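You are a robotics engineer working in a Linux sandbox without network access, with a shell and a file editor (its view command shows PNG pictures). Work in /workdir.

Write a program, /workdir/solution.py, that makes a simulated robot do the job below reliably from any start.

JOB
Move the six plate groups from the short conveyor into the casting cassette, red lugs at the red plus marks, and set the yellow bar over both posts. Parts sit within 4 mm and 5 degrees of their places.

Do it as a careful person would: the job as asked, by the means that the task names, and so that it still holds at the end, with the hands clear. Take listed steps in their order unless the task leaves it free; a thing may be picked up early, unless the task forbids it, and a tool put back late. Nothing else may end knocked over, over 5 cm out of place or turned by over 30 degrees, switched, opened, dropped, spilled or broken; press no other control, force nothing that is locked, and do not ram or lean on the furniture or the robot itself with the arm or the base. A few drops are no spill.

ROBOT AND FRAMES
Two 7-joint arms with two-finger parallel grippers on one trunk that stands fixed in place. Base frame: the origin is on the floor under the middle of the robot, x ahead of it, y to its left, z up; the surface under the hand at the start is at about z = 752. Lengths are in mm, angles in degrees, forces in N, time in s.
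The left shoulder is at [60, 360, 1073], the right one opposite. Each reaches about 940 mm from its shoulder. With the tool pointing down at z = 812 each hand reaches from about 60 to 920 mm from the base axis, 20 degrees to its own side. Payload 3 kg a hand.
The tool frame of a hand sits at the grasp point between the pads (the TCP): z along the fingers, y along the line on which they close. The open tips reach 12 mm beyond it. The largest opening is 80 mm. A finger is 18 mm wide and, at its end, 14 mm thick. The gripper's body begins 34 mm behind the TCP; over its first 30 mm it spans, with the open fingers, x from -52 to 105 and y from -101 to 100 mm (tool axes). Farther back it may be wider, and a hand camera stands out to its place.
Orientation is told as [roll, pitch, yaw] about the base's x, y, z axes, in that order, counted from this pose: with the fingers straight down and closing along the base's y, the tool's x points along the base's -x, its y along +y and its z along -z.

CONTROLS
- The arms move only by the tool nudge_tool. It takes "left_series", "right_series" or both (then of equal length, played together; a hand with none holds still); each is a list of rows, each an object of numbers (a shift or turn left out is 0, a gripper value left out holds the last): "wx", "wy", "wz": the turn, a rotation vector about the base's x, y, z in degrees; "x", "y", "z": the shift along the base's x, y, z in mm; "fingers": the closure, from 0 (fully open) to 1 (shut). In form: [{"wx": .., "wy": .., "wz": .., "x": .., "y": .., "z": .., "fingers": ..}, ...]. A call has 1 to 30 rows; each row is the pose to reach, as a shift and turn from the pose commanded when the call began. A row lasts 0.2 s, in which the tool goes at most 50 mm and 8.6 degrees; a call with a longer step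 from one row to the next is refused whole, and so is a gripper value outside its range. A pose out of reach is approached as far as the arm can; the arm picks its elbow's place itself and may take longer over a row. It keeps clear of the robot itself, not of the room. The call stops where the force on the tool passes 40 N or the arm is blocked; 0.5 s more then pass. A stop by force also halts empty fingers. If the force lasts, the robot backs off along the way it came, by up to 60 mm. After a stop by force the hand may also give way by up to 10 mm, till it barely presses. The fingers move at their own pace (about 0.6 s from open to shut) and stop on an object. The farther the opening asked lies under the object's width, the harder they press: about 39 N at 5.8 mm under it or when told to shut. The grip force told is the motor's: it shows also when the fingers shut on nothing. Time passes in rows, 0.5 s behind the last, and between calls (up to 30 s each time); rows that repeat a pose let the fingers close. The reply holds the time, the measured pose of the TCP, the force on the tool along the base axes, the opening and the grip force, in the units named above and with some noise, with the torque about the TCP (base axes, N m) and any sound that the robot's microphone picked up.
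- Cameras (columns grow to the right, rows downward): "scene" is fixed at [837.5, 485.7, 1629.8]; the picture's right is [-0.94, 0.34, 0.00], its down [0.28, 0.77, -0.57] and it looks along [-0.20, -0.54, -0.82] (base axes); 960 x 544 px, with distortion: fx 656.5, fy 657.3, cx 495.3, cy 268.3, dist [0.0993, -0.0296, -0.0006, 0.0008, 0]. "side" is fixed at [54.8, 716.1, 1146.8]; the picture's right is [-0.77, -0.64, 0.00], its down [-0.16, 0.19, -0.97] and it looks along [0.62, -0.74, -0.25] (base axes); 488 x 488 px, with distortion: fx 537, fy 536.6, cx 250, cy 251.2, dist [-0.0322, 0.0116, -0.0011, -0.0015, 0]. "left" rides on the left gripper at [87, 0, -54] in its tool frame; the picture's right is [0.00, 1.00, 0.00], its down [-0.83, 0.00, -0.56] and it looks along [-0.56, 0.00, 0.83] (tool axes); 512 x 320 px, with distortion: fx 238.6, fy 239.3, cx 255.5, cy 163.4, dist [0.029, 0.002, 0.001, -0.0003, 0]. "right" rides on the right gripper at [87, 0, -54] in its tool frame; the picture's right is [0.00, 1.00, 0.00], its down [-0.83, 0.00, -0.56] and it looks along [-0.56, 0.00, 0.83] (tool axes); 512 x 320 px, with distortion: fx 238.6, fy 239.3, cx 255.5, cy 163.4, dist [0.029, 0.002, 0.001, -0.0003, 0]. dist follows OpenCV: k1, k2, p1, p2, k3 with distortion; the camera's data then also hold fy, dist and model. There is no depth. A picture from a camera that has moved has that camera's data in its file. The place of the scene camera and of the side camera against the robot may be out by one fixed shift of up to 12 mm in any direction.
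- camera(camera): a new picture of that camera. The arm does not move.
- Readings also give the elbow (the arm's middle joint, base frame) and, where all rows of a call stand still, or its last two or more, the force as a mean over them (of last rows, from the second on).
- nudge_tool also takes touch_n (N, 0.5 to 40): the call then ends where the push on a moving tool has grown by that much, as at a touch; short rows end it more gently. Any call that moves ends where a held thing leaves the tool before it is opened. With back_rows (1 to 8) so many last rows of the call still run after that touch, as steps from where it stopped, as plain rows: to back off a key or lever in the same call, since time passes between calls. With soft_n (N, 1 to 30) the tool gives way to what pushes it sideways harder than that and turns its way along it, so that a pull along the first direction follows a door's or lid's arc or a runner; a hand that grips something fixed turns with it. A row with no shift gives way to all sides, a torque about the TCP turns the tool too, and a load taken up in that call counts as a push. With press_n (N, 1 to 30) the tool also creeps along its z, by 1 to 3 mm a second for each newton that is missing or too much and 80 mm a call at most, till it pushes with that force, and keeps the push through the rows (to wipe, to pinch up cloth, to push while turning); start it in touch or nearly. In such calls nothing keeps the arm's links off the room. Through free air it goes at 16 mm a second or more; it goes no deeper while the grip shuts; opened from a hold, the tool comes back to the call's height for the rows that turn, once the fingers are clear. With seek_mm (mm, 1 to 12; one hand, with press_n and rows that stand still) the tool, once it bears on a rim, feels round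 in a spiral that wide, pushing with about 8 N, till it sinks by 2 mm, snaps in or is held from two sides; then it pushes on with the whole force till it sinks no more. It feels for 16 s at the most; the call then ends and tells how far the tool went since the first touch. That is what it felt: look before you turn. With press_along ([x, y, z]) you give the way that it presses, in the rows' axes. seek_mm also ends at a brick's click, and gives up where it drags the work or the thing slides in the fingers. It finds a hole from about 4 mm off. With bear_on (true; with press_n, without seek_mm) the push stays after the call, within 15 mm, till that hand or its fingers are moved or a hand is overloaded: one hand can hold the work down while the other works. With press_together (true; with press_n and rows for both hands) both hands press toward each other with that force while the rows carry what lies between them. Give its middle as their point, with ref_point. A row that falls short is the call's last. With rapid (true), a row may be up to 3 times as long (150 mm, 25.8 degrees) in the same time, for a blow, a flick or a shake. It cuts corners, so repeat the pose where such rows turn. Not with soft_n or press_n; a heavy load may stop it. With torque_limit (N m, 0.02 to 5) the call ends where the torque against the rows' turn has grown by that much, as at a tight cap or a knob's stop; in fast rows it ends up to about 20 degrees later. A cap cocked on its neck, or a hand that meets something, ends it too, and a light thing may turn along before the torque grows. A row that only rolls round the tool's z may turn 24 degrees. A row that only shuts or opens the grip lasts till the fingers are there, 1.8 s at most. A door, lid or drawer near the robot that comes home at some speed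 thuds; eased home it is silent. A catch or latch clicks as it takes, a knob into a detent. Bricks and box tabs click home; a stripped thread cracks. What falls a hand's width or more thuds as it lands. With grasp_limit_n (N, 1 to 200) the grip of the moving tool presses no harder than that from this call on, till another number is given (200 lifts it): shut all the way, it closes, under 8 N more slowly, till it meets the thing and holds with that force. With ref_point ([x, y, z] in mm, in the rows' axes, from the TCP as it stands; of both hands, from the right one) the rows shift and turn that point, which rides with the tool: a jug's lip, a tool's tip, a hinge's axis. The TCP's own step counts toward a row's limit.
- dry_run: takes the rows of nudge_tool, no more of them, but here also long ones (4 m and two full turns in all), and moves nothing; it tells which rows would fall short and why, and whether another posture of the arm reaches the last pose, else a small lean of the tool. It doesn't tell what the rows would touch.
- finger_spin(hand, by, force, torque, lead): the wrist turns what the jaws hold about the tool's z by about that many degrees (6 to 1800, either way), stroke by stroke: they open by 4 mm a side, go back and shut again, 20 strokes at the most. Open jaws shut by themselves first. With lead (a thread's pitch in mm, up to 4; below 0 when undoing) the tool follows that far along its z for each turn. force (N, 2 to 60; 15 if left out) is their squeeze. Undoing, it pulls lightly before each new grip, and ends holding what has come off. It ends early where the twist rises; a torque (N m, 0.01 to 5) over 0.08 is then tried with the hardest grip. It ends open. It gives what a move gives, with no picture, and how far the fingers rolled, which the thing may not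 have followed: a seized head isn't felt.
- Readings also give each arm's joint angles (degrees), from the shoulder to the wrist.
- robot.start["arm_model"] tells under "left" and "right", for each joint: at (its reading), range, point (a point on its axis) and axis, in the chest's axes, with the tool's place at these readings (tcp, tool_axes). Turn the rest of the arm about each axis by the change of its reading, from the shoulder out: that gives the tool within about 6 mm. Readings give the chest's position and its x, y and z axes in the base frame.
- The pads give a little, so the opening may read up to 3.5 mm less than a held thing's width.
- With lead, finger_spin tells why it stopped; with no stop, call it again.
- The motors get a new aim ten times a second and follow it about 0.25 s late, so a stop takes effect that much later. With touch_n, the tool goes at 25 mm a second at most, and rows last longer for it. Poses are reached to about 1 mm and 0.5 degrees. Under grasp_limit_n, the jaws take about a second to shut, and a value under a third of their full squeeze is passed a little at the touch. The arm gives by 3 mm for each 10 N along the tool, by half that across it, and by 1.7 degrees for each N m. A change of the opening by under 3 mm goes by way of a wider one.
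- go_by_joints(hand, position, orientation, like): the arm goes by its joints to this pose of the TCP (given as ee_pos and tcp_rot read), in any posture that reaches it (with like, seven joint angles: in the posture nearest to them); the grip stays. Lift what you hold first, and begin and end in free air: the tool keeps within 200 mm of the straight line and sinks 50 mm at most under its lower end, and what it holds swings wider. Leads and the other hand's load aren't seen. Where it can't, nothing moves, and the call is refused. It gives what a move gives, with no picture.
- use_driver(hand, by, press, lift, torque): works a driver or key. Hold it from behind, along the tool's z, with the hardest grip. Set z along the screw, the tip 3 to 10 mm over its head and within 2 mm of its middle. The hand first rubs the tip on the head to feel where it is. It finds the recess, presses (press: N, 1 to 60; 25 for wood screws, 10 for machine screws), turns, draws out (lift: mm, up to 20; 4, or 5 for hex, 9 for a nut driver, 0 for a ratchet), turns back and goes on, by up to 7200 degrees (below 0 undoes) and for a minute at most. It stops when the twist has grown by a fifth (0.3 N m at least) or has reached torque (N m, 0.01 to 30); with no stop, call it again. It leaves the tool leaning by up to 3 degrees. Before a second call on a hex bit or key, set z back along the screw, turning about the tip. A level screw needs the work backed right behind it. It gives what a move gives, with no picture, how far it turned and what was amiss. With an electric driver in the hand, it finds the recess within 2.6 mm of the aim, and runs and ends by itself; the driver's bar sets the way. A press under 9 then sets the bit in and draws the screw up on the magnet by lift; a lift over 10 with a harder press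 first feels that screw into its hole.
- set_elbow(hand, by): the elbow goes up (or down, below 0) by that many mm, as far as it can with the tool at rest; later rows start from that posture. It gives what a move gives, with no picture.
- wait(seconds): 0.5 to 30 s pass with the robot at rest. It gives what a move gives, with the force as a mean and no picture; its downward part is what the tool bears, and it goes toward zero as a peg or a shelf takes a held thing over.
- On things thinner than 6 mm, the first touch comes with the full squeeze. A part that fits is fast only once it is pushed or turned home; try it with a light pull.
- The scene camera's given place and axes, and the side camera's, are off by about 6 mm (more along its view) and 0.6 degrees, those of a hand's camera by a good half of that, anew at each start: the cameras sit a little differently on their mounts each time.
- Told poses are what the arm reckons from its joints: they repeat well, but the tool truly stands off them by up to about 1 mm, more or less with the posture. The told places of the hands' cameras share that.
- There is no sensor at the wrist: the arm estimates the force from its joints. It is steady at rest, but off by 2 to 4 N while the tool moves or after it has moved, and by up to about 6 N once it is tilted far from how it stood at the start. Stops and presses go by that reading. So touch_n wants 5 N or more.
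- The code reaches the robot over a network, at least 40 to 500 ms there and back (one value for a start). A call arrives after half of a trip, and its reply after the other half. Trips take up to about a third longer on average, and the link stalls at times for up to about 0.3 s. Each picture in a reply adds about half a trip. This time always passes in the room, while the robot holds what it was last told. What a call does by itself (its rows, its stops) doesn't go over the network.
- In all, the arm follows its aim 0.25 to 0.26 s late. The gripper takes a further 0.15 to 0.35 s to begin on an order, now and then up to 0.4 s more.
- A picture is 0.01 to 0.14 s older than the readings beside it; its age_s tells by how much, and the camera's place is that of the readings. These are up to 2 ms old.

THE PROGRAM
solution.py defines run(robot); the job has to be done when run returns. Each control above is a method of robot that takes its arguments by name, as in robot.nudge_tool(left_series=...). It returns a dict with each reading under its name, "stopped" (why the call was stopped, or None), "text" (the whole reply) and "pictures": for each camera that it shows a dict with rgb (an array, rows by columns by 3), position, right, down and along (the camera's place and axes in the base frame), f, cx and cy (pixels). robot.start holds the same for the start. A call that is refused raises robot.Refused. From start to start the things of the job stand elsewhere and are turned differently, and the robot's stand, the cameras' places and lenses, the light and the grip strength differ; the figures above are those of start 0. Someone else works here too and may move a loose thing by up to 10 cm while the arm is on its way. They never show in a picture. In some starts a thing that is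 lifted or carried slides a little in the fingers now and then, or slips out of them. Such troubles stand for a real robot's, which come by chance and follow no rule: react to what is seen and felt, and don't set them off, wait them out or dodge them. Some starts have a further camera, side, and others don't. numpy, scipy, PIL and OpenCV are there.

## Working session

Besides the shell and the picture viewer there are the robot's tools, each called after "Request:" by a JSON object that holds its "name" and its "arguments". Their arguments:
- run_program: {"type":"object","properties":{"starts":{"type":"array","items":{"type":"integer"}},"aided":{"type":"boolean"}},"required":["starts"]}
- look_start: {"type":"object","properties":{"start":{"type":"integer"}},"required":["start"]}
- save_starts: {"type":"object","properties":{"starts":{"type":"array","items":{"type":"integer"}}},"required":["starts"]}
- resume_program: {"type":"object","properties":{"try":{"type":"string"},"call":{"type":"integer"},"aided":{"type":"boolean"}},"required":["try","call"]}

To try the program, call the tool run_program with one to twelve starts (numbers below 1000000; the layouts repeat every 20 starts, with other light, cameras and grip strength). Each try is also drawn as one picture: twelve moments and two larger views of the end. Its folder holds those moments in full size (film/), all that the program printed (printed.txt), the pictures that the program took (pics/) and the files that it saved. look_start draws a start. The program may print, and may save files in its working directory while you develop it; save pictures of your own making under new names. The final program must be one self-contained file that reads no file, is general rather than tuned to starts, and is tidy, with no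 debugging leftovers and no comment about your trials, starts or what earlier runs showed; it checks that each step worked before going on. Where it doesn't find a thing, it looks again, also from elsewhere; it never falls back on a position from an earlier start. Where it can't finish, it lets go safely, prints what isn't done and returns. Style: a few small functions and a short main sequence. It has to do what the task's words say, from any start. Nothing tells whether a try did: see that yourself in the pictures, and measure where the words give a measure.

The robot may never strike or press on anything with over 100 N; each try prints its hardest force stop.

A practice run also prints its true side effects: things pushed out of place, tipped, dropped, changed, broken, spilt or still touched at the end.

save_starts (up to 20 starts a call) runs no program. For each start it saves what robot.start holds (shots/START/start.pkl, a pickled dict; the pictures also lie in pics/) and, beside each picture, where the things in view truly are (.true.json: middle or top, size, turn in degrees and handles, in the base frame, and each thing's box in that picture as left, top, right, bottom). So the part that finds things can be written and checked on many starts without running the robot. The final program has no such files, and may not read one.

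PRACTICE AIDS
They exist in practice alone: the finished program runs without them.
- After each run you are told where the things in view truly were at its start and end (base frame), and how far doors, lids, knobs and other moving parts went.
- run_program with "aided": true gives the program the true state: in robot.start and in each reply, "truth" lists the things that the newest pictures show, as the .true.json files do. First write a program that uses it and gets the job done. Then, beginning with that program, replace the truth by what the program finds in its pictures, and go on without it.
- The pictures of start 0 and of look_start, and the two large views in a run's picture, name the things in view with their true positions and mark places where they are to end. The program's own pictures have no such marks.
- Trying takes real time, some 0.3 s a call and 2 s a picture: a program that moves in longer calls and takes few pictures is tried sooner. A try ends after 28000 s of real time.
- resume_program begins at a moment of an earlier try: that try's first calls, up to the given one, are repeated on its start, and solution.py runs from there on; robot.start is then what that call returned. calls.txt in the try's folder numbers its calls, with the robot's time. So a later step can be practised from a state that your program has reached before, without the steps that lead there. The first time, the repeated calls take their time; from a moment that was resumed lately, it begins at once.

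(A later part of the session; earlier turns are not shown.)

Request:
{"name": "run_program", "arguments": {"starts": [1,2,3,4,5,6,7,12], "aided": true}}

```text
start 1: the program ran to its end; ended at 218 s after 83 calls; force stops 2, the hardest at 51 N; side effects: none; picture: runs/007_start1/film.png
truly, at the start (base frame, mm): red-tipped plate group middle [665.0, 100.0, 873.0], turned 0.0 degrees; red-tipped plate group middle [665.0, 0.0, 873.0], turned 0.0 degrees; red-tipped plate group middle [665.0, -100.0, 873.0], turned 0.0 degrees; red-tipped plate group middle [663.0, -199.0, 873.0], turned 0.0 degrees; red-tipped plate group middle [665.0, -300.0, 873.0], turned 0.0 degrees; red-tipped plate group middle [665.0, -400.0, 873.0], turned 0.0 degrees; hold-down bar middle [346.0, -185.0, 766.0], turned -88.0 degrees; leaflet middle [879.0, -142.0, 1073.0], turned -90.0 degrees; cell link middle [475.0, 345.0, 751.0], turned 0.0 degrees; blue connector middle [355.0, -670.0, 756.0], turned 0.0 degrees
truly, at the end (base frame, mm): red-tipped plate group middle [476.0, 50.0, 827.0], turned 0.0 degrees; red-tipped plate group middle [476.0, -30.0, 827.0], turned 180.0 degrees; red-tipped plate group middle [476.0, -109.0, 827.0], turned 0.0 degrees; red-tipped plate group middle [476.0, -190.0, 827.0], turned -180.0 degrees; red-tipped plate group middle [476.0, -269.0, 827.0], turned 0.0 degrees; red-tipped plate group middle [476.0, -350.0, 827.0], turned 180.0 degrees; hold-down bar middle [474.0, -150.0, 914.0], turned -90.0 degrees; push-in vent plug middle [380.0, 483.0, 758.0], turned -90.0 degrees; cell link middle [475.0, 545.0, 751.0], turned 0.0 degrees; cell link middle [475.0, 495.0, 751.0], turned 0.0 degrees; cell link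 middle [475.0, 445.0, 751.0], turned 0.0 degrees
.0, 0.0, 92.0] err [0.1, -0.2, 0.5, 0.0, -0.4, -0.4] F [-0.8, -0.7, -0.5] M [0.26, -0.03, 0.14] gap 0.0 18.8 j4,7 [164.9, 85.8] t 189.8  
right [305.0, -185.0, 787.0, -36.0, 0.0, 92.0] err [0.2, -0.2, 0.5, 0.0, -0.4, -0.4] F [-0.9, -0.3, -0.5] M [0.19, -0.06, 0.11] gap 44.1 0.0 j4,7 [164.9, 85.8] t 191.9  
right [305.0, -185.0, 960.0, -36.0, 0.0, 92.0] err [-0.7, 0.2, 0.2, 0.1, -0.1, -0.2] F [-2.0, 0.0, -0.4] M [0.17, -0.19, -0.04] gap 44.1 0.0 j4,7 [163.1, 83.4] t 195.9  
right [347.0, -184.0, 960.0, 0.0, 0.0, 92.0] err [-16.8, -0.7, -0.5, -14.5, -0.3, -0.1] F [-1.5, -0.7, 0.2] M [0.08, -0.04, 0.02] gap 44.1 0.0 j4,7 [144.6, 105.7] t 197.6  {'right hand out of reach, approached as far as the arm can': 'row 5 (row 5: joint 5, 6 at its end (1 is at the shoulder); short by 9.0 mm and 7.0 degrees)'}
right [347.0, -184.0, 784.0, 0.0, 0.0, 92.0] err [-16.1, -0.8, 13.3, -15.8, -0.1, -0.2] F [1.0, -0.5, 1.2] M [0.16, -0.02, 0.13] gap 44.4 1.1 j4,7 [152.5, 70.0] t 200.1 stopped in row 10 (right hand): the force on the tool passed its limit at 51 N (the readin 
      truth ('hold', (346.0, -185.0, 766.0), -88.0, 1)
right [330.9, -184.8, 797.3, -15.8, -0.1, 91.8] err [0.3, -0.1, 0.3, 0.5, -0.2, 0.0] F [0.6, -0.5, 3.0] M [-0.01, 0.13, -0.07] gap 17.7 34.6 j4,7 [152.2, 70.0] t 201.7  
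      truth ('red-', (475.0, -190.0, 827.0), -180.0, 0)
      truth ('hold', (339.0, -185.0, 769.0), -88.0, 16)
right [475.0, -150.0, 968.0, 0.0, 0.0, 90.0] err [-0.2, -0.1, 0.2, 0.4, 0.0, -0.1] F [0.8, 0.7, -3.9] M [-0.04, 0.17, 0.05] gap 17.7 34.8 j4,7 [141.0, -50.1] t 207.6  
      truth ('red-', (476.0, -190.0, 827.0), -180.0, 0)
      truth ('hold', (474.0, -150.0, 938.0), -90.0, 0)
right [475.0, -150.0, 926.0, 0.0, 0.0, 90.0] err [-0.3, -0.6, 17.9, 0.4, -0.1, -0.1] F [-1.2, -1.4, -3.2] M [0.31, -0.09, 0.1] gap 17.7 35.1 j4,7 [142.4, -53.8] t 210.7 stopped in row 12 (right hand): the force on the tool changed by as much as was asked; the 
      truth ('hold', (474.0, -150.0, 914.0), -90.0, 0)
right [474.7, -150.6, 943.9, 0.4, -0.1, 89.9] err [0.1, 0.1, 0.0, 0.0, 0.0, 0.0] F [-0.8, -1.2, 0.2] M [0.21, -0.01, 0.06] gap 43.8 0.1 j4,7 [142.4, -53.8] t 212.3  
right [475.0, -150.0, 1050.0, 0.0, 0.0, 90.0] err [0.1, 0.6, 0.1, 0.0, 0.0, 0.0] F [-0.1, -0.1, 0.6] M [0.12, -0.04, -0.2] gap 43.8 0.1 j4,7 [135.0, -44.9] t 214.2  
right [455.0, -150.0, 1200.0, 0.0, 20.0, 0.0] err [-0.2, 0.8, -0.1, 0.0, 0.1, 0.2] F [-0.5, -1.1, 0.4] M [0.09, 0.02, -0.17] gap 43.8 0.0 j4,7 [107.0, 31.5] t 218.2

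start 2: the program ran to its end; ended at 212 s after 83 calls; force stops 1, the hardest at 40 N; side effects: none; picture: runs/007_start2/film.png
truly, at the start (base frame, mm): red-tipped plate group middle [615.0, 200.0, 873.0], turned 0.0 degrees; red-tipped plate group middle [615.0, 100.0, 873.0], turned 0.0 degrees; red-tipped plate group middle [618.0, 1.0, 873.0], turned 0.0 degrees; red-tipped plate group middle [614.0, -102.0, 873.0], turned 1.0 degrees; red-tipped plate group middle [615.0, -200.0, 873.0], turned 0.0 degrees; red-tipped plate group middle [611.0, -299.0, 873.0], turned -1.0 degrees; hold-down bar middle [271.0, -79.0, 766.0], turned -88.0 degrees; leaflet middle [826.0, -50.0, 1073.0], turned -90.0 degrees; motorcycle battery cover middle [545.0, 545.0, 753.0], turned -90.0 degrees
truly, at the end (base frame, mm): red-tipped plate group middle [425.0, 149.0, 827.0], turned 0.0 degrees; red-tipped plate group middle [426.0, 70.0, 827.0], turned -180.0 degrees; red-tipped plate group middle [425.0, -10.0, 827.0], turned 0.0 degrees; red-tipped plate group middle [425.0, -90.0, 827.0], turned -180.0 degrees; red-tipped plate group middle [426.0, -171.0, 827.0], turned 0.0 degrees; red-tipped plate group middle [425.0, -251.0, 827.0], turned 180.0 degrees; hold-down bar middle [267.0, -79.0, 766.0], turned -88.0 degrees; push-in vent plug middle [330.0, 582.0, 758.0], turned -90.0 degrees; cell link middle [425.0, 495.0, 751.0], turned 0.0 degrees; cell link middle [425.0, 545.0, 751.0], turned 0.0 degrees; cell link middle [425.0, 445.0, 751.0], turned 0.0 degrees; cell link middle [425.0, 595.0, 751.0], turned 0.0 degrees; leaflet middle [826.0, -50.0, 1073.0], turned -90.0 degrees; cell link middle [425.0, 645.0, 751.0], turned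 0.0 degrees
ht [271.0, -79.0, 960.0, -16.0, 0.0, 92.0] err [-0.7, 0.2, -0.3, 0.0, 0.2, 0.0] F [-0.2, 0.7, -1.9] M [-0.05, -0.07, 0.0] gap 44.1 0.0 j4,7 [168.6, -31.7] t 177.8  
right [271.0, -79.0, 786.0, -16.0, 0.0, 92.0] err [-0.7, -0.3, 0.1, -0.1, 0.2, 0.4] F [0.6, 1.8, 0.6] M [-0.07, 0.01, 0.0] gap 44.1 0.1 j4,7 [156.0, 44.0] t 181.4  
right [271.0, -79.0, 786.0, -16.0, 0.0, 92.0] err [-0.7, -0.4, 0.3, 0.0, 0.2, 0.3] F [1.5, 1.8, 1.4] M [-0.03, 0.01, -0.01] gap 22.0 13.4 j4,7 [156.1, 43.8] t 183.6  
right [255.0, -79.0, 787.0, -16.0, 0.0, 92.0] err [-0.6, 0.0, 1.8, 0.1, 0.0, 0.0] F [1.7, -0.5, 10.2] M [-0.04, 0.13, -0.02] gap 18.0 16.1 j4,7 [157.7, 45.4] t 185.2  
      truth ('hold', (260.0, -79.0, 769.0), -88.0, 16)
right [255.0, -79.0, 787.0, -16.0, 0.0, 92.0] err [-0.9, -0.1, 1.8, 0.3, 0.0, 0.0] F [2.4, 0.5, 0.7] M [0.05, 0.1, 0.06] gap 44.1 0.2 j4,7 [157.7, 45.2] t 187.2  
      truth ('hold', (267.0, -79.0, 766.0), -88.0, 0)
right [255.0, -79.0, 960.0, -16.0, 0.0, 92.0] err [-1.6, 0.1, -0.1, 0.0, 0.1, 0.3] F [0.8, 0.0, 0.4] M [0.01, -0.01, 0.02] gap 44.1 0.1 j4,7 [169.4, -17.9] t 189.3  
right [267.0, -79.0, 960.0, 0.0, 0.0, 92.0] err [-0.6, 0.2, 0.1, -0.1, 0.0, 0.1] F [1.8, 1.4, 0.8] M [-0.03, 0.05, 0.1] gap 44.1 0.1 j4,7 [162.6, -34.8] t 191.0  
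right [267.0, -79.0, 784.0, 0.0, 0.0, 92.0] err [-0.6, -1.0, 62.0, -0.2, 0.0, 0.1] F [0.6, 1.0, 0.2] M [0.05, 0.07, 0.04] gap 44.1 0.0 j4,7 [165.6, -36.9] t 193.1 stopped in row 8 (right hand): the force on the tool passed its limit at 40 N (the reading 
right [266.4, -80.0, 846.0, -0.2, 0.0, 92.1] err [0.0, 1.2, 0.3, 0.2, 0.2, -0.1] F [0.5, 1.6, -0.3] M [-0.06, 0.13, 0.11] gap 0.0 20.9 j4,7 [165.3, -36.8] t 194.7  
right [425.0, -50.0, 968.0, 0.0, 0.0, 90.0] err [0.3, 0.7, 0.8, 0.3, 0.2, -0.1] F [1.3, 0.0, 1.4] M [0.18, 0.19, 0.19] gap 0.0 21.3 j4,7 [138.7, -48.9] t 199.7  
right [425.0, -50.0, 926.0, 0.0, 0.0, 90.0] err [0.2, 0.7, 1.0, 0.3, 0.2, -0.1] F [0.9, 1.1, 0.5] M [0.07, 0.19, 0.19] gap 0.0 20.8 j4,7 [140.4, -50.1] t 203.8  
right [425.0, -50.0, 926.0, 0.0, 0.0, 90.0] err [0.2, 0.7, 1.0, 0.3, 0.2, -0.1] F [0.2, 0.8, 0.6] M [0.06, 0.07, 0.17] gap 43.8 0.0 j4,7 [140.4, -50.1] t 205.8  
right [425.0, -50.0, 1050.0, 0.0, 0.0, 90.0] err [0.1, 0.9, 1.2, 0.3, 0.1, -0.1] F [0.8, 1.2, 0.8] M [0.03, 0.04, -0.03] gap 43.8 0.0 j4,7 [133.1, -47.7] t 207.7  
right [405.0, -50.0, 1200.0, 0.0, 20.0, 0.0] err [-0.3, 1.0, 1.1, 0.3, 0.1, 0.0] F [0.4, -0.3, 1.4] M [0.14, -0.06, 0.08] gap 43.8 0.1 j4,7 [106.2, 37.4] t 211.7

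start 3: the program ran to its end; ended at 214 s after 83 calls; force stops 1, the hardest at 40 N; side effects: none; picture: runs/007_start3/film.png
truly, at the start (base frame, mm): red-tipped plate group middle [665.0, 150.0, 873.0], turned 0.0 degrees; red-tipped plate group middle [665.0, 50.0, 873.0], turned 0.0 degrees; red-tipped plate group middle [665.0, -50.0, 873.0], turned 0.0 degrees; red-tipped plate group middle [665.0, -150.0, 873.0], turned 0.0 degrees; red-tipped plate group middle [665.0, -250.0, 873.0], turned 0.0 degrees; red-tipped plate group middle [665.0, -350.0, 873.0], turned 0.0 degrees; hold-down bar middle [327.0, -141.0, 766.0], turned -90.0 degrees; leaflet middle [869.0, -109.0, 1073.0], turned -90.0 degrees; cell link middle [475.0, 395.0, 751.0], turned 0.0 degrees
truly, at the end (base frame, mm): red-tipped plate group middle [475.0, 99.0, 827.0], turned 0.0 degrees; red-tipped plate group middle [475.0, 19.0, 827.0], turned 180.0 degrees; red-tipped plate group middle [475.0, -59.0, 827.0], turned 0.0 degrees; red-tipped plate group middle [476.0, -139.0, 827.0], turned 180.0 degrees; red-tipped plate group middle [475.0, -220.0, 827.0], turned 0.0 degrees; red-tipped plate group middle [476.0, -300.0, 827.0], turned 180.0 degrees; hold-down bar middle [322.0, -141.0, 766.0], turned -90.0 degrees; push-in vent plug middle [380.0, 532.0, 758.0], turned -90.0 degrees; cell link middle [475.0, 495.0, 751.0], turned 0.0 degrees; cell link middle [475.0, 545.0, 751.0], turned 0.0 degrees; leaflet middle [869.0, -109.0, 1073.0], turned -90.0 degrees; cell link middle [475.0, 445.0, 751.0], turned 0.0 degrees; cell link middle [475.0, 595.0, 751.0], turned 0.0 degrees
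2, 0.0, 0.3, 0.1, -0.3, -0.3] F [-0.5, -1.0, -0.1] M [-0.17, 0.09, 0.13] gap 43.9 0.1 j4,7 [154.2, 63.5] t 182.9  
right [327.0, -141.0, 786.0, -22.0, 0.0, 90.0] err [-0.3, 0.1, 0.3, 0.2, -0.3, -0.3] F [-0.1, -1.0, -0.1] M [-0.08, 0.13, 0.07] gap 23.0 12.9 j4,7 [154.2, 63.3] t 185.5  
      truth ('hold', (328.0, -141.0, 766.0), -90.0, 0)
right [305.0, -141.0, 787.0, -22.0, 0.0, 90.0] err [0.1, -0.2, 0.4, 0.1, -0.3, -0.3] F [1.8, -2.4, 0.1] M [0.15, 0.24, 0.04] gap 18.0 16.0 j4,7 [157.1, 64.8] t 187.3  
      truth ('hold', (312.0, -141.0, 769.0), -90.0, 22)
right [305.0, -141.0, 787.0, -22.0, 0.0, 90.0] err [0.4, -0.2, 0.4, 0.1, -0.3, -0.3] F [1.5, -1.9, -0.2] M [0.19, 0.13, -0.03] gap 44.1 0.2 j4,7 [157.0, 64.7] t 188.9  
      truth ('hold', (320.0, -141.0, 767.0), -90.0, 6)
right [305.0, -141.0, 960.0, -22.0, 0.0, 90.0] err [-0.3, -0.3, 0.4, 0.2, -0.3, -0.3] F [0.2, -1.4, -2.4] M [0.09, -0.06, -0.17] gap 43.9 0.1 j4,7 [173.1, -7.6] t 191.0  
      truth ('hold', (322.0, -141.0, 766.0), -90.0, 0)
right [322.0, -141.0, 960.0, 0.0, 0.0, 90.0] err [-0.4, -0.1, -0.3, -0.2, 0.0, 0.0] F [-1.3, -1.1, -1.0] M [-0.17, 0.11, -0.14] gap 43.9 0.0 j4,7 [163.0, -31.5] t 192.8  
right [322.0, -141.0, 784.0, 0.0, 0.0, 90.0] err [0.2, 0.9, 67.7, 0.2, -0.1, -0.1] F [-0.6, -1.1, -1.5] M [0.27, -0.17, 0.08] gap 43.9 0.0 j4,7 [166.2, -39.7] t 194.9 stopped in row 8 (right hand): the force on the tool passed its limit at 40 N (the reading 
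      truth ('red-', (476.0, -139.0, 827.0), 180.0, 0)
right [322.2, -140.1, 851.7, 0.2, -0.1, 89.9] err [0.4, 0.5, 0.1, 0.0, 0.0, 0.1] F [-0.5, -0.9, -2.1] M [0.24, 0.01, -0.05] gap 0.0 24.3 j4,7 [166.1, -40.0] t 196.7  
right [475.0, -100.0, 968.0, 0.0, 0.0, 90.0] err [0.1, 0.1, 0.7, 0.2, -0.1, -0.1] F [-0.3, -0.8, -0.3] M [0.15, 0.07, 0.14] gap 0.0 24.6 j4,7 [136.9, -56.4] t 201.7  
right [475.0, -100.0, 926.0, 0.0, 0.0, 90.0] err [-0.1, 0.4, 0.5, 0.2, -0.1, 0.0] F [0.6, -0.8, 0.4] M [0.16, 0.08, 0.29] gap 0.0 24.4 j4,7 [138.5, -61.8] t 205.8  
right [475.0, -100.0, 926.0, 0.0, 0.0, 90.0] err [-0.1, 0.5, 0.6, 0.2, -0.1, 0.0] F [0.4, -0.8, 0.5] M [0.19, 0.13, 0.24] gap 44.3 0.0 j4,7 [138.5, -61.8] t 207.7  
right [475.0, -100.0, 1050.0, 0.0, 0.0, 90.0] err [0.2, -0.1, 0.4, 0.2, -0.1, -0.1] F [0.5, -0.1, -2.3] M [0.09, 0.16, -0.03] gap 44.3 0.2 j4,7 [131.2, -49.9] t 209.5  
right [455.0, -100.0, 1200.0, 0.0, 20.0, 0.0] err [-0.1, -0.2, 0.4, 0.1, 0.2, 0.1] F [0.1, -0.6, -2.3] M [0.16, 0.23, -0.05] gap 44.3 0.1 j4,7 [102.8, 31.5] t 213.5

start 4: the program ran to its end; ended at 244 s after 104 calls; force stops 1, the hardest at 40 N; side effects: cas group5 on the floor; picture: runs/007_start4/film.png
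truly, at the start (base frame, mm): red-tipped plate group middle [721.0, 99.0, 873.0], turned 0.0 degrees; red-tipped plate group middle [715.0, 0.0, 873.0], turned 0.0 degrees; red-tipped plate group middle [715.0, -100.0, 873.0], turned 0.0 degrees; red-tipped plate group middle [715.0, -200.0, 873.0], turned 0.0 degrees; red-tipped plate group middle [715.0, -300.0, 873.0], turned 0.0 degrees; red-tipped plate group middle [715.0, -400.0, 873.0], turned 0.0 degrees; hold-down bar middle [378.0, -173.0, 766.0], turned -87.0 degrees; push-in vent plug middle [430.0, 483.0, 758.0], turned -90.0 degrees; cell link middle [525.0, 545.0, 751.0], turned 0.0 degrees; motorcycle battery case middle [565.0, 720.0, 797.0], turned -90.0 degrees; cell link middle [525.0, 495.0, 751.0], turned 0.0 degrees; cell link middle [525.0, 445.0, 751.0], turned 0.0 degrees; cell link middle [525.0, 395.0, 751.0], turned 0.0 degrees; cell link middle [525.0, 345.0, 751.0], turned 0.0 degrees; motorcycle battery cover middle [645.0, 445.0, 753.0], turned -90.0 degrees
truly, at the end (base frame, mm): red-tipped plate group middle [536.0, 50.0, 847.0], turned 0.0 degrees; red-tipped plate group middle [525.0, -109.0, 827.0], turned 0.0 degrees; red-tipped plate group middle [525.0, -189.0, 827.0], turned -180.0 degrees; red-tipped plate group middle [526.0, -269.0, 827.0], turned 0.0 degrees; red-tipped plate group middle [525.0, -349.0, 827.0], turned -180.0 degrees; red-tipped plate group middle [-269.0, -464.0, 59.0], turned 110.0 degrees; hold-down bar middle [373.0, -171.0, 766.0], turned -87.0 degrees; push-in vent plug middle [430.0, 483.0, 758.0], turned -90.0 degrees; leaflet middle [924.0, -154.0, 1073.0], turned -92.0 degrees
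-22.0, 0.0, 93.0] err [0.2, 0.9, 0.0, 0.0, -0.1, -0.1] F [-0.1, 0.4, 1.0] M [0.0, 0.03, 0.16] gap 43.9 0.1 j4,7 [146.3, 74.7] t 214.0  
right [378.0, -172.0, 786.0, -22.0, 0.0, 93.0] err [0.2, 0.8, 0.0, 0.1, -0.1, 0.0] F [0.8, 0.2, 0.2] M [0.1, 0.09, 0.16] gap 23.1 13.7 j4,7 [146.3, 74.7] t 216.2  
      truth ('hold', (379.0, -172.0, 766.0), -87.0, 0)
right [355.0, -172.0, 787.0, -22.0, 0.0, 93.0] err [0.1, 0.4, 1.3, -0.1, 0.0, -0.1] F [1.8, -1.3, 5.4] M [-0.12, -0.02, 0.03] gap 17.9 12.5 j4,7 [150.4, 73.6] t 217.9  
      truth ('hold', (363.0, -172.0, 769.0), -87.0, 22)
right [355.0, -172.0, 787.0, -22.0, 0.0, 93.0] err [0.3, 0.3, 1.4, -0.1, 0.0, -0.1] F [1.9, -1.6, 1.9] M [0.07, -0.02, 0.09] gap 44.2 0.2 j4,7 [150.4, 73.5] t 219.9  
      truth ('hold', (371.0, -171.0, 767.0), -87.0, 6)
right [355.0, -172.0, 960.0, -22.0, 0.0, 93.0] err [-0.2, 0.3, -0.4, 0.3, -0.2, 0.1] F [1.5, -0.8, 0.0] M [0.01, 0.2, 0.2] gap 43.9 0.0 j4,7 [169.4, -11.8] t 222.0  
      truth ('hold', (373.0, -171.0, 766.0), -87.0, 0)
right [373.0, -171.0, 960.0, 0.0, 0.0, 93.0] err [-0.1, 1.2, -0.2, 0.1, -0.2, 0.3] F [-0.3, -0.9, 1.4] M [0.18, -0.01, 0.07] gap 43.9 0.0 j4,7 [157.4, -34.0] t 223.8  
right [373.0, -171.0, 784.0, 0.0, 0.0, 93.0] err [1.4, 2.4, 66.6, -0.8, -0.2, 0.2] F [0.9, -0.5, -0.8] M [0.07, 0.05, -0.04] gap 43.9 0.1 j4,7 [161.1, -39.9] t 225.8 stopped in row 8 (right hand): the force on the tool passed its limit at 40 N (the reading 
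      truth ('red-', (525.0, -189.0, 827.0), -180.0, 0)
right [374.4, -168.6, 850.6, -0.8, -0.2, 93.2] err [0.1, 0.4, 0.1, 0.0, 0.0, 0.1] F [0.2, -0.6, -0.6] M [-0.02, -0.01, 0.06] gap 0.0 16.5 j4,7 [161.1, -40.1] t 227.5  
right [525.0, -150.0, 968.0, 0.0, 0.0, 90.0] err [0.2, 0.4, 0.3, 0.0, 0.1, 0.0] F [0.1, -0.4, 0.5] M [-0.05, 0.02, 0.0] gap 0.0 16.5 j4,7 [132.2, -50.0] t 232.4  
right [525.0, -150.0, 926.0, 0.0, 0.0, 90.0] err [0.2, 0.3, 0.3, 0.0, 0.1, 0.0] F [0.2, -0.8, 1.8] M [-0.02, -0.04, -0.04] gap 0.0 16.5 j4,7 [133.3, -45.3] t 236.4  
right [525.0, -150.0, 926.0, 0.0, 0.0, 90.0] err [0.2, 0.3, 0.3, 0.0, 0.1, 0.0] F [0.4, -0.8, 1.3] M [-0.06, -0.01, -0.03] gap 44.2 0.1 j4,7 [133.3, -45.3] t 237.9  
right [525.0, -150.0, 1050.0, 0.0, 0.0, 90.0] err [-0.3, 0.3, 0.1, 0.2, 0.0, 0.0] F [-0.3, 1.3, -0.2] M [-0.25, 0.09, -0.1] gap 44.2 0.1 j4,7 [126.9, -50.1] t 239.7  
right [505.0, -150.0, 1200.0, 0.0, 20.0, 0.0] err [0.1, 0.7, 0.3, 0.0, 0.0, -0.1] F [0.2, 0.3, -0.8] M [-0.27, 0.32, -0.07] gap 44.2 0.0 j4,7 [97.3, 22.4] t 243.6

start 5: the program ran to its end; ended at 230 s after 83 calls; force stops 0; side effects: none; picture: runs/007_start5/film.png
truly, at the start (base frame, mm): red-tipped plate group middle [615.0, 200.0, 873.0], turned 0.0 degrees; red-tipped plate group middle [615.0, 100.0, 873.0], turned 0.0 degrees; red-tipped plate group middle [615.0, 0.0, 873.0], turned 0.0 degrees; red-tipped plate group middle [615.0, -100.0, 873.0], turned -4.0 degrees; red-tipped plate group middle [615.0, -200.0, 873.0], turned 0.0 degrees; red-tipped plate group middle [615.0, -300.0, 873.0], turned 0.0 degrees; hold-down bar middle [287.0, 15.0, 766.0], turned -93.0 degrees; leaflet middle [831.0, -50.0, 1073.0], turned -90.0 degrees; cell link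 middle [425.0, 445.0, 751.0], turned 0.0 degrees; cell link middle [425.0, 495.0, 751.0], turned 0.0 degrees; motorcycle battery cover middle [545.0, 545.0, 753.0], turned -90.0 degrees
truly, at the end (base frame, mm): red-tipped plate group middle [426.0, 149.0, 827.0], turned 0.0 degrees; red-tipped plate group middle [424.0, 70.0, 827.0], turned 180.0 degrees; red-tipped plate group middle [426.0, -10.0, 827.0], turned 0.0 degrees; red-tipped plate group middle [425.0, -90.0, 827.0], turned -180.0 degrees; red-tipped plate group middle [425.0, -169.0, 827.0], turned 0.0 degrees; red-tipped plate group middle [425.0, -251.0, 827.0], turned 180.0 degrees; hold-down bar middle [425.0, -49.0, 914.0], turned -90.0 degrees; push-in vent plug middle [330.0, 583.0, 758.0], turned -90.0 degrees; cell link middle [425.0, 495.0, 751.0], turned 0.0 degrees; cell link middle [425.0, 545.0, 751.0], turned 0.0 degrees; cell link middle [425.0, 445.0, 751.0], turned 0.0 degrees; cell link middle [425.0, 595.0, 751.0], turned 0.0 degrees; cell link middle [425.0, 645.0, 751.0], turned 0.0 degrees
, -0.2] F [1.5, 0.8, -3.4] M [0.11, 0.02, 0.1] gap 43.9 0.0 j4,7 [143.4, 54.2] t 195.4  
right [287.0, 15.0, 786.0, -29.0, 0.0, 87.0] err [-0.7, 0.4, -0.2, 0.0, 0.0, -0.2] F [1.4, 1.2, -3.4] M [0.21, -0.02, 0.02] gap 24.1 14.0 j4,7 [143.5, 54.0] t 197.8  
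      truth ('hold', (288.0, 15.0, 766.0), -93.0, 0)
right [255.0, 15.0, 787.0, -29.0, 0.0, 87.0] err [-0.1, 0.3, -1.1, 0.0, 0.0, -0.2] F [1.4, 2.2, -3.9] M [-0.07, 0.01, 0.07] gap 24.1 13.8 j4,7 [145.4, 56.8] t 200.0  
      truth ('hold', (256.0, 15.0, 766.0), -93.0, 1)
right [255.0, 15.0, 787.0, -29.0, 0.0, 87.0] err [0.1, 0.6, -0.1, 0.0, 0.0, -0.2] F [0.9, 2.6, -2.1] M [-0.09, 0.05, -0.05] gap 44.3 0.0 j4,7 [145.5, 56.6] t 201.8  
      truth ('hold', (257.0, 15.0, 766.0), -93.0, 0)
right [255.0, 15.0, 960.0, -29.0, 0.0, 87.0] err [-0.8, -0.2, -0.7, 0.0, 0.0, -0.1] F [0.6, 2.1, -4.5] M [-0.15, -0.13, -0.1] gap 44.3 0.1 j4,7 [155.2, 8.9] t 204.0  
right [257.0, 15.0, 960.0, 0.0, 0.0, 87.0] err [-0.6, 0.3, -0.1, -0.1, 0.1, 0.0] F [0.2, 0.9, -0.9] M [0.24, 0.12, 0.02] gap 44.3 0.0 j4,7 [149.6, -28.8] t 206.2  
right [257.0, 15.0, 784.0, 0.0, 0.0, 87.0] err [-0.7, 0.2, -0.5, -0.2, 0.1, -0.1] F [0.3, 0.5, -0.2] M [0.09, 0.01, -0.13] gap 44.3 0.1 j4,7 [149.7, -10.7] t 209.2  
right [257.0, 15.0, 784.0, 0.0, 0.0, 87.0] err [-0.6, 0.0, -0.3, -0.2, 0.1, -0.1] F [0.7, -0.5, 0.3] M [0.09, -0.05, -0.01] gap 18.0 23.9 j4,7 [149.7, -10.8] t 211.1  
      truth ('hold', (256.0, 15.0, 766.0), -93.0, 0)
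right [425.0, -50.0, 968.0, 0.0, 0.0, 90.0] err [0.0, 0.0, 0.0, 0.0, 0.0, -0.1] F [-0.2, 0.8, -3.8] M [-0.02, -0.1, 0.2] gap 18.0 24.7 j4,7 [139.1, -50.2] t 217.3  
      truth ('hold', (425.0, -50.0, 950.0), -90.0, 0)
right [425.0, -50.0, 926.0, 0.0, 0.0, 90.0] err [0.3, 0.7, 5.4, 0.0, 0.0, -0.1] F [-0.8, -0.9, -3.1] M [0.1, -0.02, -0.07] gap 18.0 23.9 j4,7 [140.5, -49.3] t 221.6 stopped in row 16 (right hand): the force on the tool changed by as much as was asked; the 
      truth ('hold', (425.0, -49.0, 914.0), -90.0, 0)
right [425.3, -49.3, 931.4, 0.0, 0.0, 89.9] err [-1.0, -0.1, 0.2, 0.0, 0.0, 0.0] F [-0.4, -0.6, -0.8] M [0.33, -0.09, 0.05] gap 43.9 0.1 j4,7 [140.6, -49.3] t 223.4  
right [425.0, -50.0, 1050.0, 0.0, 0.0, 90.0] err [-0.9, -0.7, 0.3, 0.0, 0.0, -0.1] F [-0.5, 0.8, -0.3] M [0.11, -0.16, -0.06] gap 43.9 0.0 j4,7 [133.7, -51.3] t 225.5  
right [405.0, -50.0, 1200.0, 0.0, 20.0, 0.0] err [-0.5, -0.6, 0.2, -0.3, 0.2, -0.3] F [-0.4, -1.9, 0.2] M [0.31, -0.1, -0.06] gap 43.9 0.1 j4,7 [106.0, 35.2] t 229.7

start 6: the program ran to its end; ended at 212 s after 82 calls; force stops 1, the hardest at 40 N; side effects: none; picture: runs/007_start6/film.png
truly, at the start (base frame, mm): red-tipped plate group middle [615.0, 250.0, 873.0], turned 0.0 degrees; red-tipped plate group middle [615.0, 150.0, 873.0], turned 0.0 degrees; red-tipped plate group middle [615.0, 50.0, 873.0], turned 0.0 degrees; red-tipped plate group middle [615.0, -50.0, 873.0], turned 0.0 degrees; red-tipped plate group middle [615.0, -150.0, 873.0], turned 0.0 degrees; red-tipped plate group middle [615.0, -250.0, 873.0], turned 0.0 degrees; hold-down bar middle [283.0, 41.0, 766.0], turned -86.0 degrees; leaflet middle [821.0, 9.0, 1073.0], turned -91.0 degrees; cell link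 middle [425.0, 495.0, 751.0], turned 0.0 degrees; blue connector middle [575.0, -520.0, 756.0], turned 180.0 degrees; cell link middle [425.0, 545.0, 751.0], turned 0.0 degrees
truly, at the end (base frame, mm): red-tipped plate group middle [426.0, 200.0, 827.0], turned 0.0 degrees; red-tipped plate group middle [426.0, 120.0, 827.0], turned 180.0 degrees; red-tipped plate group middle [426.0, 39.0, 827.0], turned 0.0 degrees; red-tipped plate group middle [425.0, -40.0, 827.0], turned 180.0 degrees; red-tipped plate group middle [426.0, -119.0, 827.0], turned 0.0 degrees; red-tipped plate group middle [426.0, -200.0, 827.0], turned 180.0 degrees; hold-down bar middle [276.0, 42.0, 766.0], turned -86.0 degrees; blue connector middle [305.0, -520.0, 756.0], turned 0.0 degrees; blue lead middle [440.0, -522.0, 749.0]; red lead middle [430.0, -577.0, 749.0]; red connector middle [295.0, -575.0, 756.0], turned 0.0 degrees; leaflet middle [821.0, 9.0, 1073.0], turned -91.0 degrees
.0, 41.0, 786.0, 26.0, 0.0, -86.0] err [0.0, -0.7, -0.4, 0.0, 0.1, 0.0] F [0.5, -0.5, -1.2] M [0.15, -0.08, -0.03] gap 43.9 0.1 j4,7 [150.9, 56.0] t 180.2  
left [283.0, 41.0, 786.0, 26.0, 0.0, -86.0] err [-0.4, -0.6, -0.5, -0.1, 0.1, 0.1] F [0.3, -0.9, -1.5] M [0.33, 0.01, -0.03] gap 23.8 12.4 j4,7 [150.9, 55.9] t 183.1  
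      truth ('hold', (284.0, 42.0, 766.0), -86.0, 0)
left [255.0, 41.0, 787.0, 26.0, 0.0, -86.0] err [-0.7, -0.2, 0.1, 0.1, -0.2, -0.2] F [2.4, 0.6, -0.8] M [0.14, 0.11, -0.04] gap 18.0 13.3 j4,7 [153.3, 59.0] t 184.9  
      truth ('hold', (263.0, 42.0, 770.0), -86.0, 26)
left [255.0, 41.0, 787.0, 26.0, 0.0, -86.0] err [-0.5, -0.3, 0.1, -0.3, 0.1, -0.1] F [1.3, 0.2, -0.9] M [0.12, 0.07, -0.06] gap 44.3 0.6 j4,7 [153.3, 57.9] t 186.6  
      truth ('hold', (271.0, 42.0, 768.0), -86.0, 10)
left [255.0, 41.0, 960.0, 26.0, 0.0, -86.0] err [-1.2, -0.3, 0.0, -0.3, 0.1, -0.2] F [0.8, -0.2, -2.8] M [0.09, -0.2, -0.05] gap 43.9 0.2 j4,7 [164.0, 1.9] t 188.7  
      truth ('hold', (276.0, 42.0, 766.0), -86.0, 0)
left [276.0, 42.0, 960.0, 0.0, 0.0, -86.0] err [-0.5, -0.9, -0.1, -0.2, -0.2, -0.2] F [0.1, -0.4, -0.8] M [-0.03, -0.11, 0.11] gap 43.9 0.2 j4,7 [156.6, -31.0] t 190.8  
left [276.0, 42.0, 784.0, 0.0, 0.0, -86.0] err [0.5, -2.1, 68.3, 0.2, -0.4, -0.1] F [0.6, 0.0, -0.3] M [0.03, -0.19, 0.0] gap 43.9 0.1 j4,7 [159.0, -30.2] t 193.0 stopped in row 8 (left hand): the force on the tool passed its limit at 40 N (the readings 
      truth ('red-', (426.0, 39.0, 827.0), 0.0, 0)
left [276.5, 39.9, 852.3, 0.2, -0.4, -86.1] err [0.1, -0.4, 0.1, -0.1, 0.0, 0.0] F [0.2, 0.0, -0.5] M [0.01, -0.26, -0.04] gap 0.0 34.1 j4,7 [159.0, -30.3] t 194.7  
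left [425.0, 0.0, 968.0, 0.0, 0.0, -90.0] err [-0.6, -0.2, 0.3, 0.0, 0.1, -0.2] F [0.8, 0.0, 0.2] M [0.07, 0.08, 0.14] gap 0.0 34.1 j4,7 [132.6, -45.6] t 199.8  
left [425.0, 0.0, 926.0, 0.0, 0.0, -90.0] err [0.1, -0.8, -0.1, 0.1, 0.0, -0.2] F [1.3, 0.2, 0.6] M [-0.11, 0.16, -0.12] gap 0.0 34.6 j4,7 [134.1, -45.8] t 204.2  
left [425.0, 0.0, 926.0, 0.0, 0.0, -90.0] err [0.1, -0.8, 0.0, 0.1, 0.0, -0.2] F [1.3, -0.2, 0.6] M [-0.08, 0.19, -0.13] gap 44.6 0.0 j4,7 [134.1, -45.8] t 205.9  
left [425.0, 0.0, 1050.0, 0.0, 0.0, -90.0] err [-0.6, -0.6, 0.0, 0.1, 0.0, -0.2] F [1.2, -0.6, -1.4] M [0.19, 0.0, -0.03] gap 44.6 0.2 j4,7 [127.3, -45.3] t 207.8  
left [405.0, 0.0, 1200.0, 0.0, 20.0, 0.0] err [-0.1, -0.7, -0.3, 0.0, -0.1, -0.2] F [0.5, -0.2, 1.1] M [0.05, -0.15, 0.15] gap 44.6 0.0 j4,7 [100.0, 40.4] t 211.9

start 7: the program ran to its end; ended at 205 s after 83 calls; force stops 1, the hardest at 40 N; side effects: none; picture: runs/007_start7/film.png
truly, at the start (base frame, mm): red-tipped plate group middle [665.0, 200.0, 873.0], turned 0.0 degrees; red-tipped plate group middle [665.0, 100.0, 873.0], turned 0.0 degrees; red-tipped plate group middle [665.0, 0.0, 873.0], turned 0.0 degrees; red-tipped plate group middle [665.0, -100.0, 873.0], turned 0.0 degrees; red-tipped plate group middle [665.0, -200.0, 873.0], turned 0.0 degrees; red-tipped plate group middle [665.0, -300.0, 873.0], turned 0.0 degrees; hold-down bar middle [325.0, -136.0, 766.0], turned -91.0 degrees; cell link middle [475.0, 445.0, 751.0], turned 0.0 degrees; cell link middle [475.0, 495.0, 751.0], turned 0.0 degrees
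truly, at the end (base frame, mm): red-tipped plate group middle [475.0, 150.0, 827.0], turned 0.0 degrees; red-tipped plate group middle [475.0, 70.0, 827.0], turned 180.0 degrees; red-tipped plate group middle [476.0, -10.0, 827.0], turned 0.0 degrees; red-tipped plate group middle [474.0, -90.0, 827.0], turned 180.0 degrees; red-tipped plate group middle [476.0, -170.0, 827.0], turned 0.0 degrees; red-tipped plate group middle [476.0, -250.0, 827.0], turned 180.0 degrees; hold-down bar middle [321.0, -136.0, 766.0], turned -91.0 degrees; push-in vent plug middle [380.0, 583.0, 758.0], turned -90.0 degrees; cell link middle [475.0, 495.0, 751.0], turned 0.0 degrees; cell link middle [475.0, 545.0, 751.0], turned 0.0 degrees; cell link middle [475.0, 445.0, 751.0], turned 0.0 degrees; cell link middle [475.0, 595.0, 751.0], turned 0.0 degrees; leaflet middle [876.0, -50.0, 1073.0], turned -90.0 degrees
1.1] M [0.09, 0.29, 0.03] gap 43.9 0.0 j4,7 [155.4, 51.6] t 174.7  
right [325.0, -136.0, 786.0, -20.0, 0.0, 89.0] err [0.0, 0.2, 0.2, 0.2, 0.2, -0.1] F [0.0, -1.4, 1.0] M [0.13, 0.29, 0.03] gap 22.8 11.9 j4,7 [155.4, 51.4] t 177.7  
      truth ('hold', (326.0, -136.0, 766.0), -91.0, 0)
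right [305.0, -136.0, 787.0, -20.0, 0.0, 89.0] err [0.7, -0.1, 1.7, -0.3, 0.1, -0.3] F [0.2, -0.7, 4.4] M [-0.09, -0.03, -0.14] gap 17.9 12.6 j4,7 [157.9, 54.6] t 179.4  
      truth ('hold', (313.0, -136.0, 769.0), -91.0, 20)
right [305.0, -136.0, 787.0, -20.0, 0.0, 89.0] err [0.8, -0.3, 2.2, -0.4, 0.1, -0.3] F [0.2, 0.0, 0.9] M [0.03, 0.01, -0.08] gap 44.3 1.3 j4,7 [158.0, 54.6] t 181.4  
      truth ('hold', (320.0, -136.0, 766.0), -91.0, 2)
right [305.0, -136.0, 960.0, -20.0, 0.0, 89.0] err [-0.5, 0.3, 0.0, 0.0, 0.0, -0.1] F [-0.4, -1.0, -2.1] M [0.17, -0.24, -0.21] gap 43.9 0.1 j4,7 [173.0, -15.9] t 183.4  
      truth ('hold', (321.0, -136.0, 766.0), -91.0, 0)
right [321.0, -136.0, 960.0, 0.0, 0.0, 89.0] err [-0.1, -0.1, -0.2, 0.2, 0.0, -0.2] F [-1.2, -0.8, 0.7] M [-0.03, -0.03, 0.0] gap 43.9 0.0 j4,7 [163.1, -37.5] t 185.1  
right [321.0, -136.0, 784.0, 0.0, 0.0, 89.0] err [0.4, 2.6, 59.6, -0.5, 0.0, 0.3] F [-1.8, 0.5, 1.9] M [0.01, -0.25, 0.17] gap 43.9 0.0 j4,7 [166.0, -43.8] t 187.2 stopped in row 8 (right hand): the force on the tool passed its limit at 40 N (the reading 
      truth ('red-', (476.0, -171.0, 828.0), 0.0, 0)
right [321.4, -133.4, 843.6, -0.5, 0.0, 89.3] err [0.3, 0.2, 0.2, 0.0, 0.1, -0.1] F [-1.2, -0.4, 0.9] M [-0.08, -0.17, 0.03] gap 0.0 31.0 j4,7 [165.9, -43.6] t 189.0  
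      truth ('red-', (476.0, -170.0, 827.0), 0.0, 0)
right [475.0, -50.0, 968.0, 0.0, 0.0, 90.0] err [0.1, -0.1, -0.4, 0.2, 0.4, -0.2] F [-2.7, 0.2, 1.0] M [0.01, -0.2, 0.17] gap 0.0 30.9 j4,7 [131.3, -54.2] t 194.0  
right [475.0, -50.0, 926.0, 0.0, 0.0, 90.0] err [0.0, -0.2, -0.3, 0.2, 0.4, -0.3] F [-2.7, -0.4, 0.7] M [-0.03, -0.35, 0.25] gap 0.0 31.1 j4,7 [132.8, -56.4] t 198.0  
right [475.0, -50.0, 926.0, 0.0, 0.0, 90.0] err [0.0, -0.1, -0.2, 0.2, 0.3, -0.3] F [-3.2, -0.3, 1.2] M [-0.05, -0.4, 0.25] gap 44.3 0.0 j4,7 [132.8, -56.4] t 199.6  
right [475.0, -50.0, 1050.0, 0.0, 0.0, 90.0] err [0.0, -0.8, 0.1, 0.2, 0.4, -0.3] F [-1.8, -1.0, -0.7] M [-0.03, -0.31, -0.16] gap 44.3 0.1 j4,7 [126.0, -51.6] t 201.3  
right [455.0, -50.0, 1200.0, 0.0, 20.0, 0.0] err [-0.3, 0.1, 0.1, 0.2, -0.1, -0.4] F [-0.7, 0.9, 1.4] M [-0.08, -0.35, -0.03] gap 44.3 0.2 j4,7 [97.7, 33.9] t 205.3

start 12: the program ran to its end; ended at 229 s after 84 calls; force stops 0; side effects: none; picture: runs/007_start12/film.png
truly, at the start (base frame, mm): red-tipped plate group middle [765.0, 100.0, 873.0], turned 0.0 degrees; red-tipped plate group middle [765.0, 0.0, 873.0], turned 0.0 degrees; red-tipped plate group middle [768.0, -92.0, 873.0], turned -87.0 degrees; red-tipped plate group middle [765.0, -200.0, 873.0], turned 0.0 degrees; red-tipped plate group middle [765.0, -300.0, 873.0], turned 0.0 degrees; red-tipped plate group middle [767.0, -412.0, 873.0], turned -88.0 degrees; hold-down bar middle [442.0, -184.0, 766.0], turned -91.0 degrees; cell link middle [575.0, 345.0, 751.0], turned 0.0 degrees
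truly, at the end (base frame, mm): red-tipped plate group middle [576.0, 50.0, 827.0], turned 0.0 degrees; red-tipped plate group middle [574.0, -31.0, 827.0], turned 180.0 degrees; red-tipped plate group middle [576.0, -110.0, 827.0], turned 0.0 degrees; red-tipped plate group middle [576.0, -190.0, 827.0], turned 180.0 degrees; red-tipped plate group middle [576.0, -270.0, 827.0], turned 0.0 degrees; red-tipped plate group middle [575.0, -351.0, 827.0], turned 180.0 degrees; hold-down bar middle [574.0, -150.0, 914.0], turned -90.0 degrees; push-in vent plug middle [480.0, 483.0, 758.0], turned -90.0 degrees; leaflet middle [976.0, -151.0, 1073.0], turned -89.0 degrees
 [-1.1, 0.3, -0.1, -0.1, 0.2, -0.1] F [1.0, -1.7, -1.1] M [0.38, 0.28, 0.22] gap 43.9 0.0 j4,7 [147.6, 55.8] t 193.9  
right [442.0, -184.0, 786.0, -33.0, 0.0, 89.0] err [-1.4, 0.2, -0.1, -0.1, 0.1, -0.2] F [0.0, -1.8, -1.0] M [0.53, 0.2, 0.09] gap 24.7 12.7 j4,7 [147.6, 56.0] t 196.5  
right [405.0, -184.0, 787.0, -33.0, 0.0, 89.0] err [-0.9, 0.0, -0.9, -0.1, 0.1, -0.1] F [2.2, -1.1, -1.8] M [0.33, 0.38, 0.14] gap 24.4 16.1 j4,7 [152.9, 60.5] t 200.1  
      truth ('hold', (406.0, -184.0, 766.0), -91.0, 1)
right [405.0, -184.0, 787.0, -33.0, 0.0, 89.0] err [-1.3, 0.2, -0.5, -0.1, 0.1, -0.1] F [1.7, -0.8, -0.2] M [0.37, 0.33, 0.09] gap 43.6 0.1 j4,7 [152.9, 60.5] t 202.3  
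      truth ('hold', (406.0, -184.0, 766.0), -91.0, 0)
right [405.0, -184.0, 960.0, -33.0, 0.0, 89.0] err [-1.0, 0.3, -0.4, 0.0, 0.1, -0.1] F [2.0, -0.2, -1.4] M [0.18, 0.23, 0.01] gap 43.6 0.2 j4,7 [168.7, -8.8] t 204.5  
right [406.0, -184.0, 960.0, 0.0, 0.0, 89.0] err [-1.3, 0.3, -0.2, 0.0, -0.1, 0.1] F [0.3, 0.2, 0.9] M [0.06, 0.19, -0.03] gap 43.6 0.0 j4,7 [156.0, -56.4] t 206.7  
right [406.0, -184.0, 784.0, 0.0, 0.0, 89.0] err [-1.0, 0.2, -0.3, -0.1, -0.1, 0.1] F [0.2, 0.0, 0.6] M [0.14, 0.14, 0.02] gap 43.6 0.2 j4,7 [156.3, -73.6] t 209.6  
right [406.0, -184.0, 784.0, 0.0, 0.0, 89.0] err [-1.0, 0.2, -0.1, -0.1, -0.1, 0.0] F [0.6, 0.1, 0.9] M [-0.16, 0.1, 0.13] gap 17.9 33.2 j4,7 [156.4, -73.5] t 211.4  
      truth ('hold', (405.0, -184.0, 766.0), -91.0, 0)
right [575.0, -150.0, 968.0, 0.0, 0.0, 90.0] err [-1.1, 0.5, -0.2, -0.1, -0.1, -0.2] F [-0.9, -0.3, -5.3] M [0.16, 0.01, 0.03] gap 17.9 33.1 j4,7 [124.0, -70.8] t 217.2  
      truth ('hold', (574.0, -150.0, 950.0), -90.0, 0)
right [575.0, -150.0, 926.0, 0.0, 0.0, 90.0] err [-1.0, 0.0, 5.5, -0.1, -0.1, -0.1] F [0.3, 0.7, -3.4] M [-0.11, 0.15, -0.06] gap 17.9 32.8 j4,7 [125.4, -72.4] t 221.1 stopped in row 15 (right hand): the force on the tool changed by as much as was asked; the 
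      truth ('hold', (574.0, -150.0, 914.0), -90.0, 0)
right [574.0, -150.0, 931.5, -0.1, -0.1, 89.9] err [0.0, 0.0, 0.0, 0.0, 0.0, 0.0] F [-0.2, 0.4, -0.7] M [0.03, 0.1, 0.02] gap 43.9 0.0 j4,7 [125.3, -72.5] t 222.8  
right [575.0, -150.0, 1050.0, 0.0, 0.0, 90.0] err [-0.5, 0.5, 0.0, -0.1, -0.1, -0.1] F [0.9, -0.5, 0.6] M [0.11, 0.15, -0.04] gap 43.9 0.1 j4,7 [118.6, -68.5] t 224.6  
right [555.0, -150.0, 1200.0, 0.0, 20.0, 0.0] err [-0.3, 0.5, -0.4, 0.0, -0.1, 0.2] F [1.1, 2.0, -0.7] M [-0.14, 0.17, 0.03] gap 43.9 0.1 j4,7 [85.8, 18.2] t 228.7
```

```bash
cd /workdir; grep -H '!!!' runs/007*/printed.txt | cut -c1-300
```

```text
runs/007_start4/printed.txt:!!! LOST {'name': 'red-tipped plate group', 'centre': [523.0, -351.0, 877.0], 'size': [118.0, 38.0, 151.0], 'yaw': 62.0, 'tilt': 0, 'foot_top_z': [802.0, 953.0]}
runs/007_start4/printed.txt:!!! MOVED {'name': 'red-tipped plate group', 'centre': [715.0, -200.0, 873.0], 'size': [118.0, 38.0, 151.0], 'yaw': 0.0, 'tilt': 0, 'foot_top_z': [798.0, 949.0]}
runs/007_start4/printed.txt:!!! MOVED {'name': 'red-tipped plate group', 'centre': [715.0, -100.0, 873.0], 'size': [118.0, 38.0, 151.0], 'yaw': 0.0, 'tilt': 0, 'foot_top_z': [798.0, 949.0]}
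runs/007_start4/printed.txt:!!! MOVED {'name': 'red-tipped plate group', 'centre': [715.0, 0.0, 873.0], 'size': [118.0, 38.0, 151.0], 'yaw': 0.0, 'tilt': 0, 'foot_top_z': [798.0, 949.0]}
runs/007_start4/printed.txt:!!! MOVED {'name': 'red-tipped plate group', 'centre': [721.0, 99.0, 873.0], 'size': [118.0, 38.0, 151.0], 'yaw': 0.0, 'tilt': 0, 'foot_top_z': [798.0, 949.0]}
runs/007_start4/printed.txt:!!! MOVED {'name': 'red-tipped plate group', 'centre': [525.0, -29.0, 827.0], 'size': [118.0, 38.0, 151.0], 'yaw': 180.0, 'tilt': 0, 'foot_top_z': [752.0, 903.0]}
runs/007_start4/printed.txt:!!! SLID {'name': 'red-tipped plate group', 'centre': [522.0, 49.0, 899.0], 'size': [118.0, 38.0, 151.0], 'yaw': 0.0, 'tilt': 3, 'foot_top_z': [821.0, 977.0]} (np.float64(525.0), np.float64(50.0), 900.5)
```

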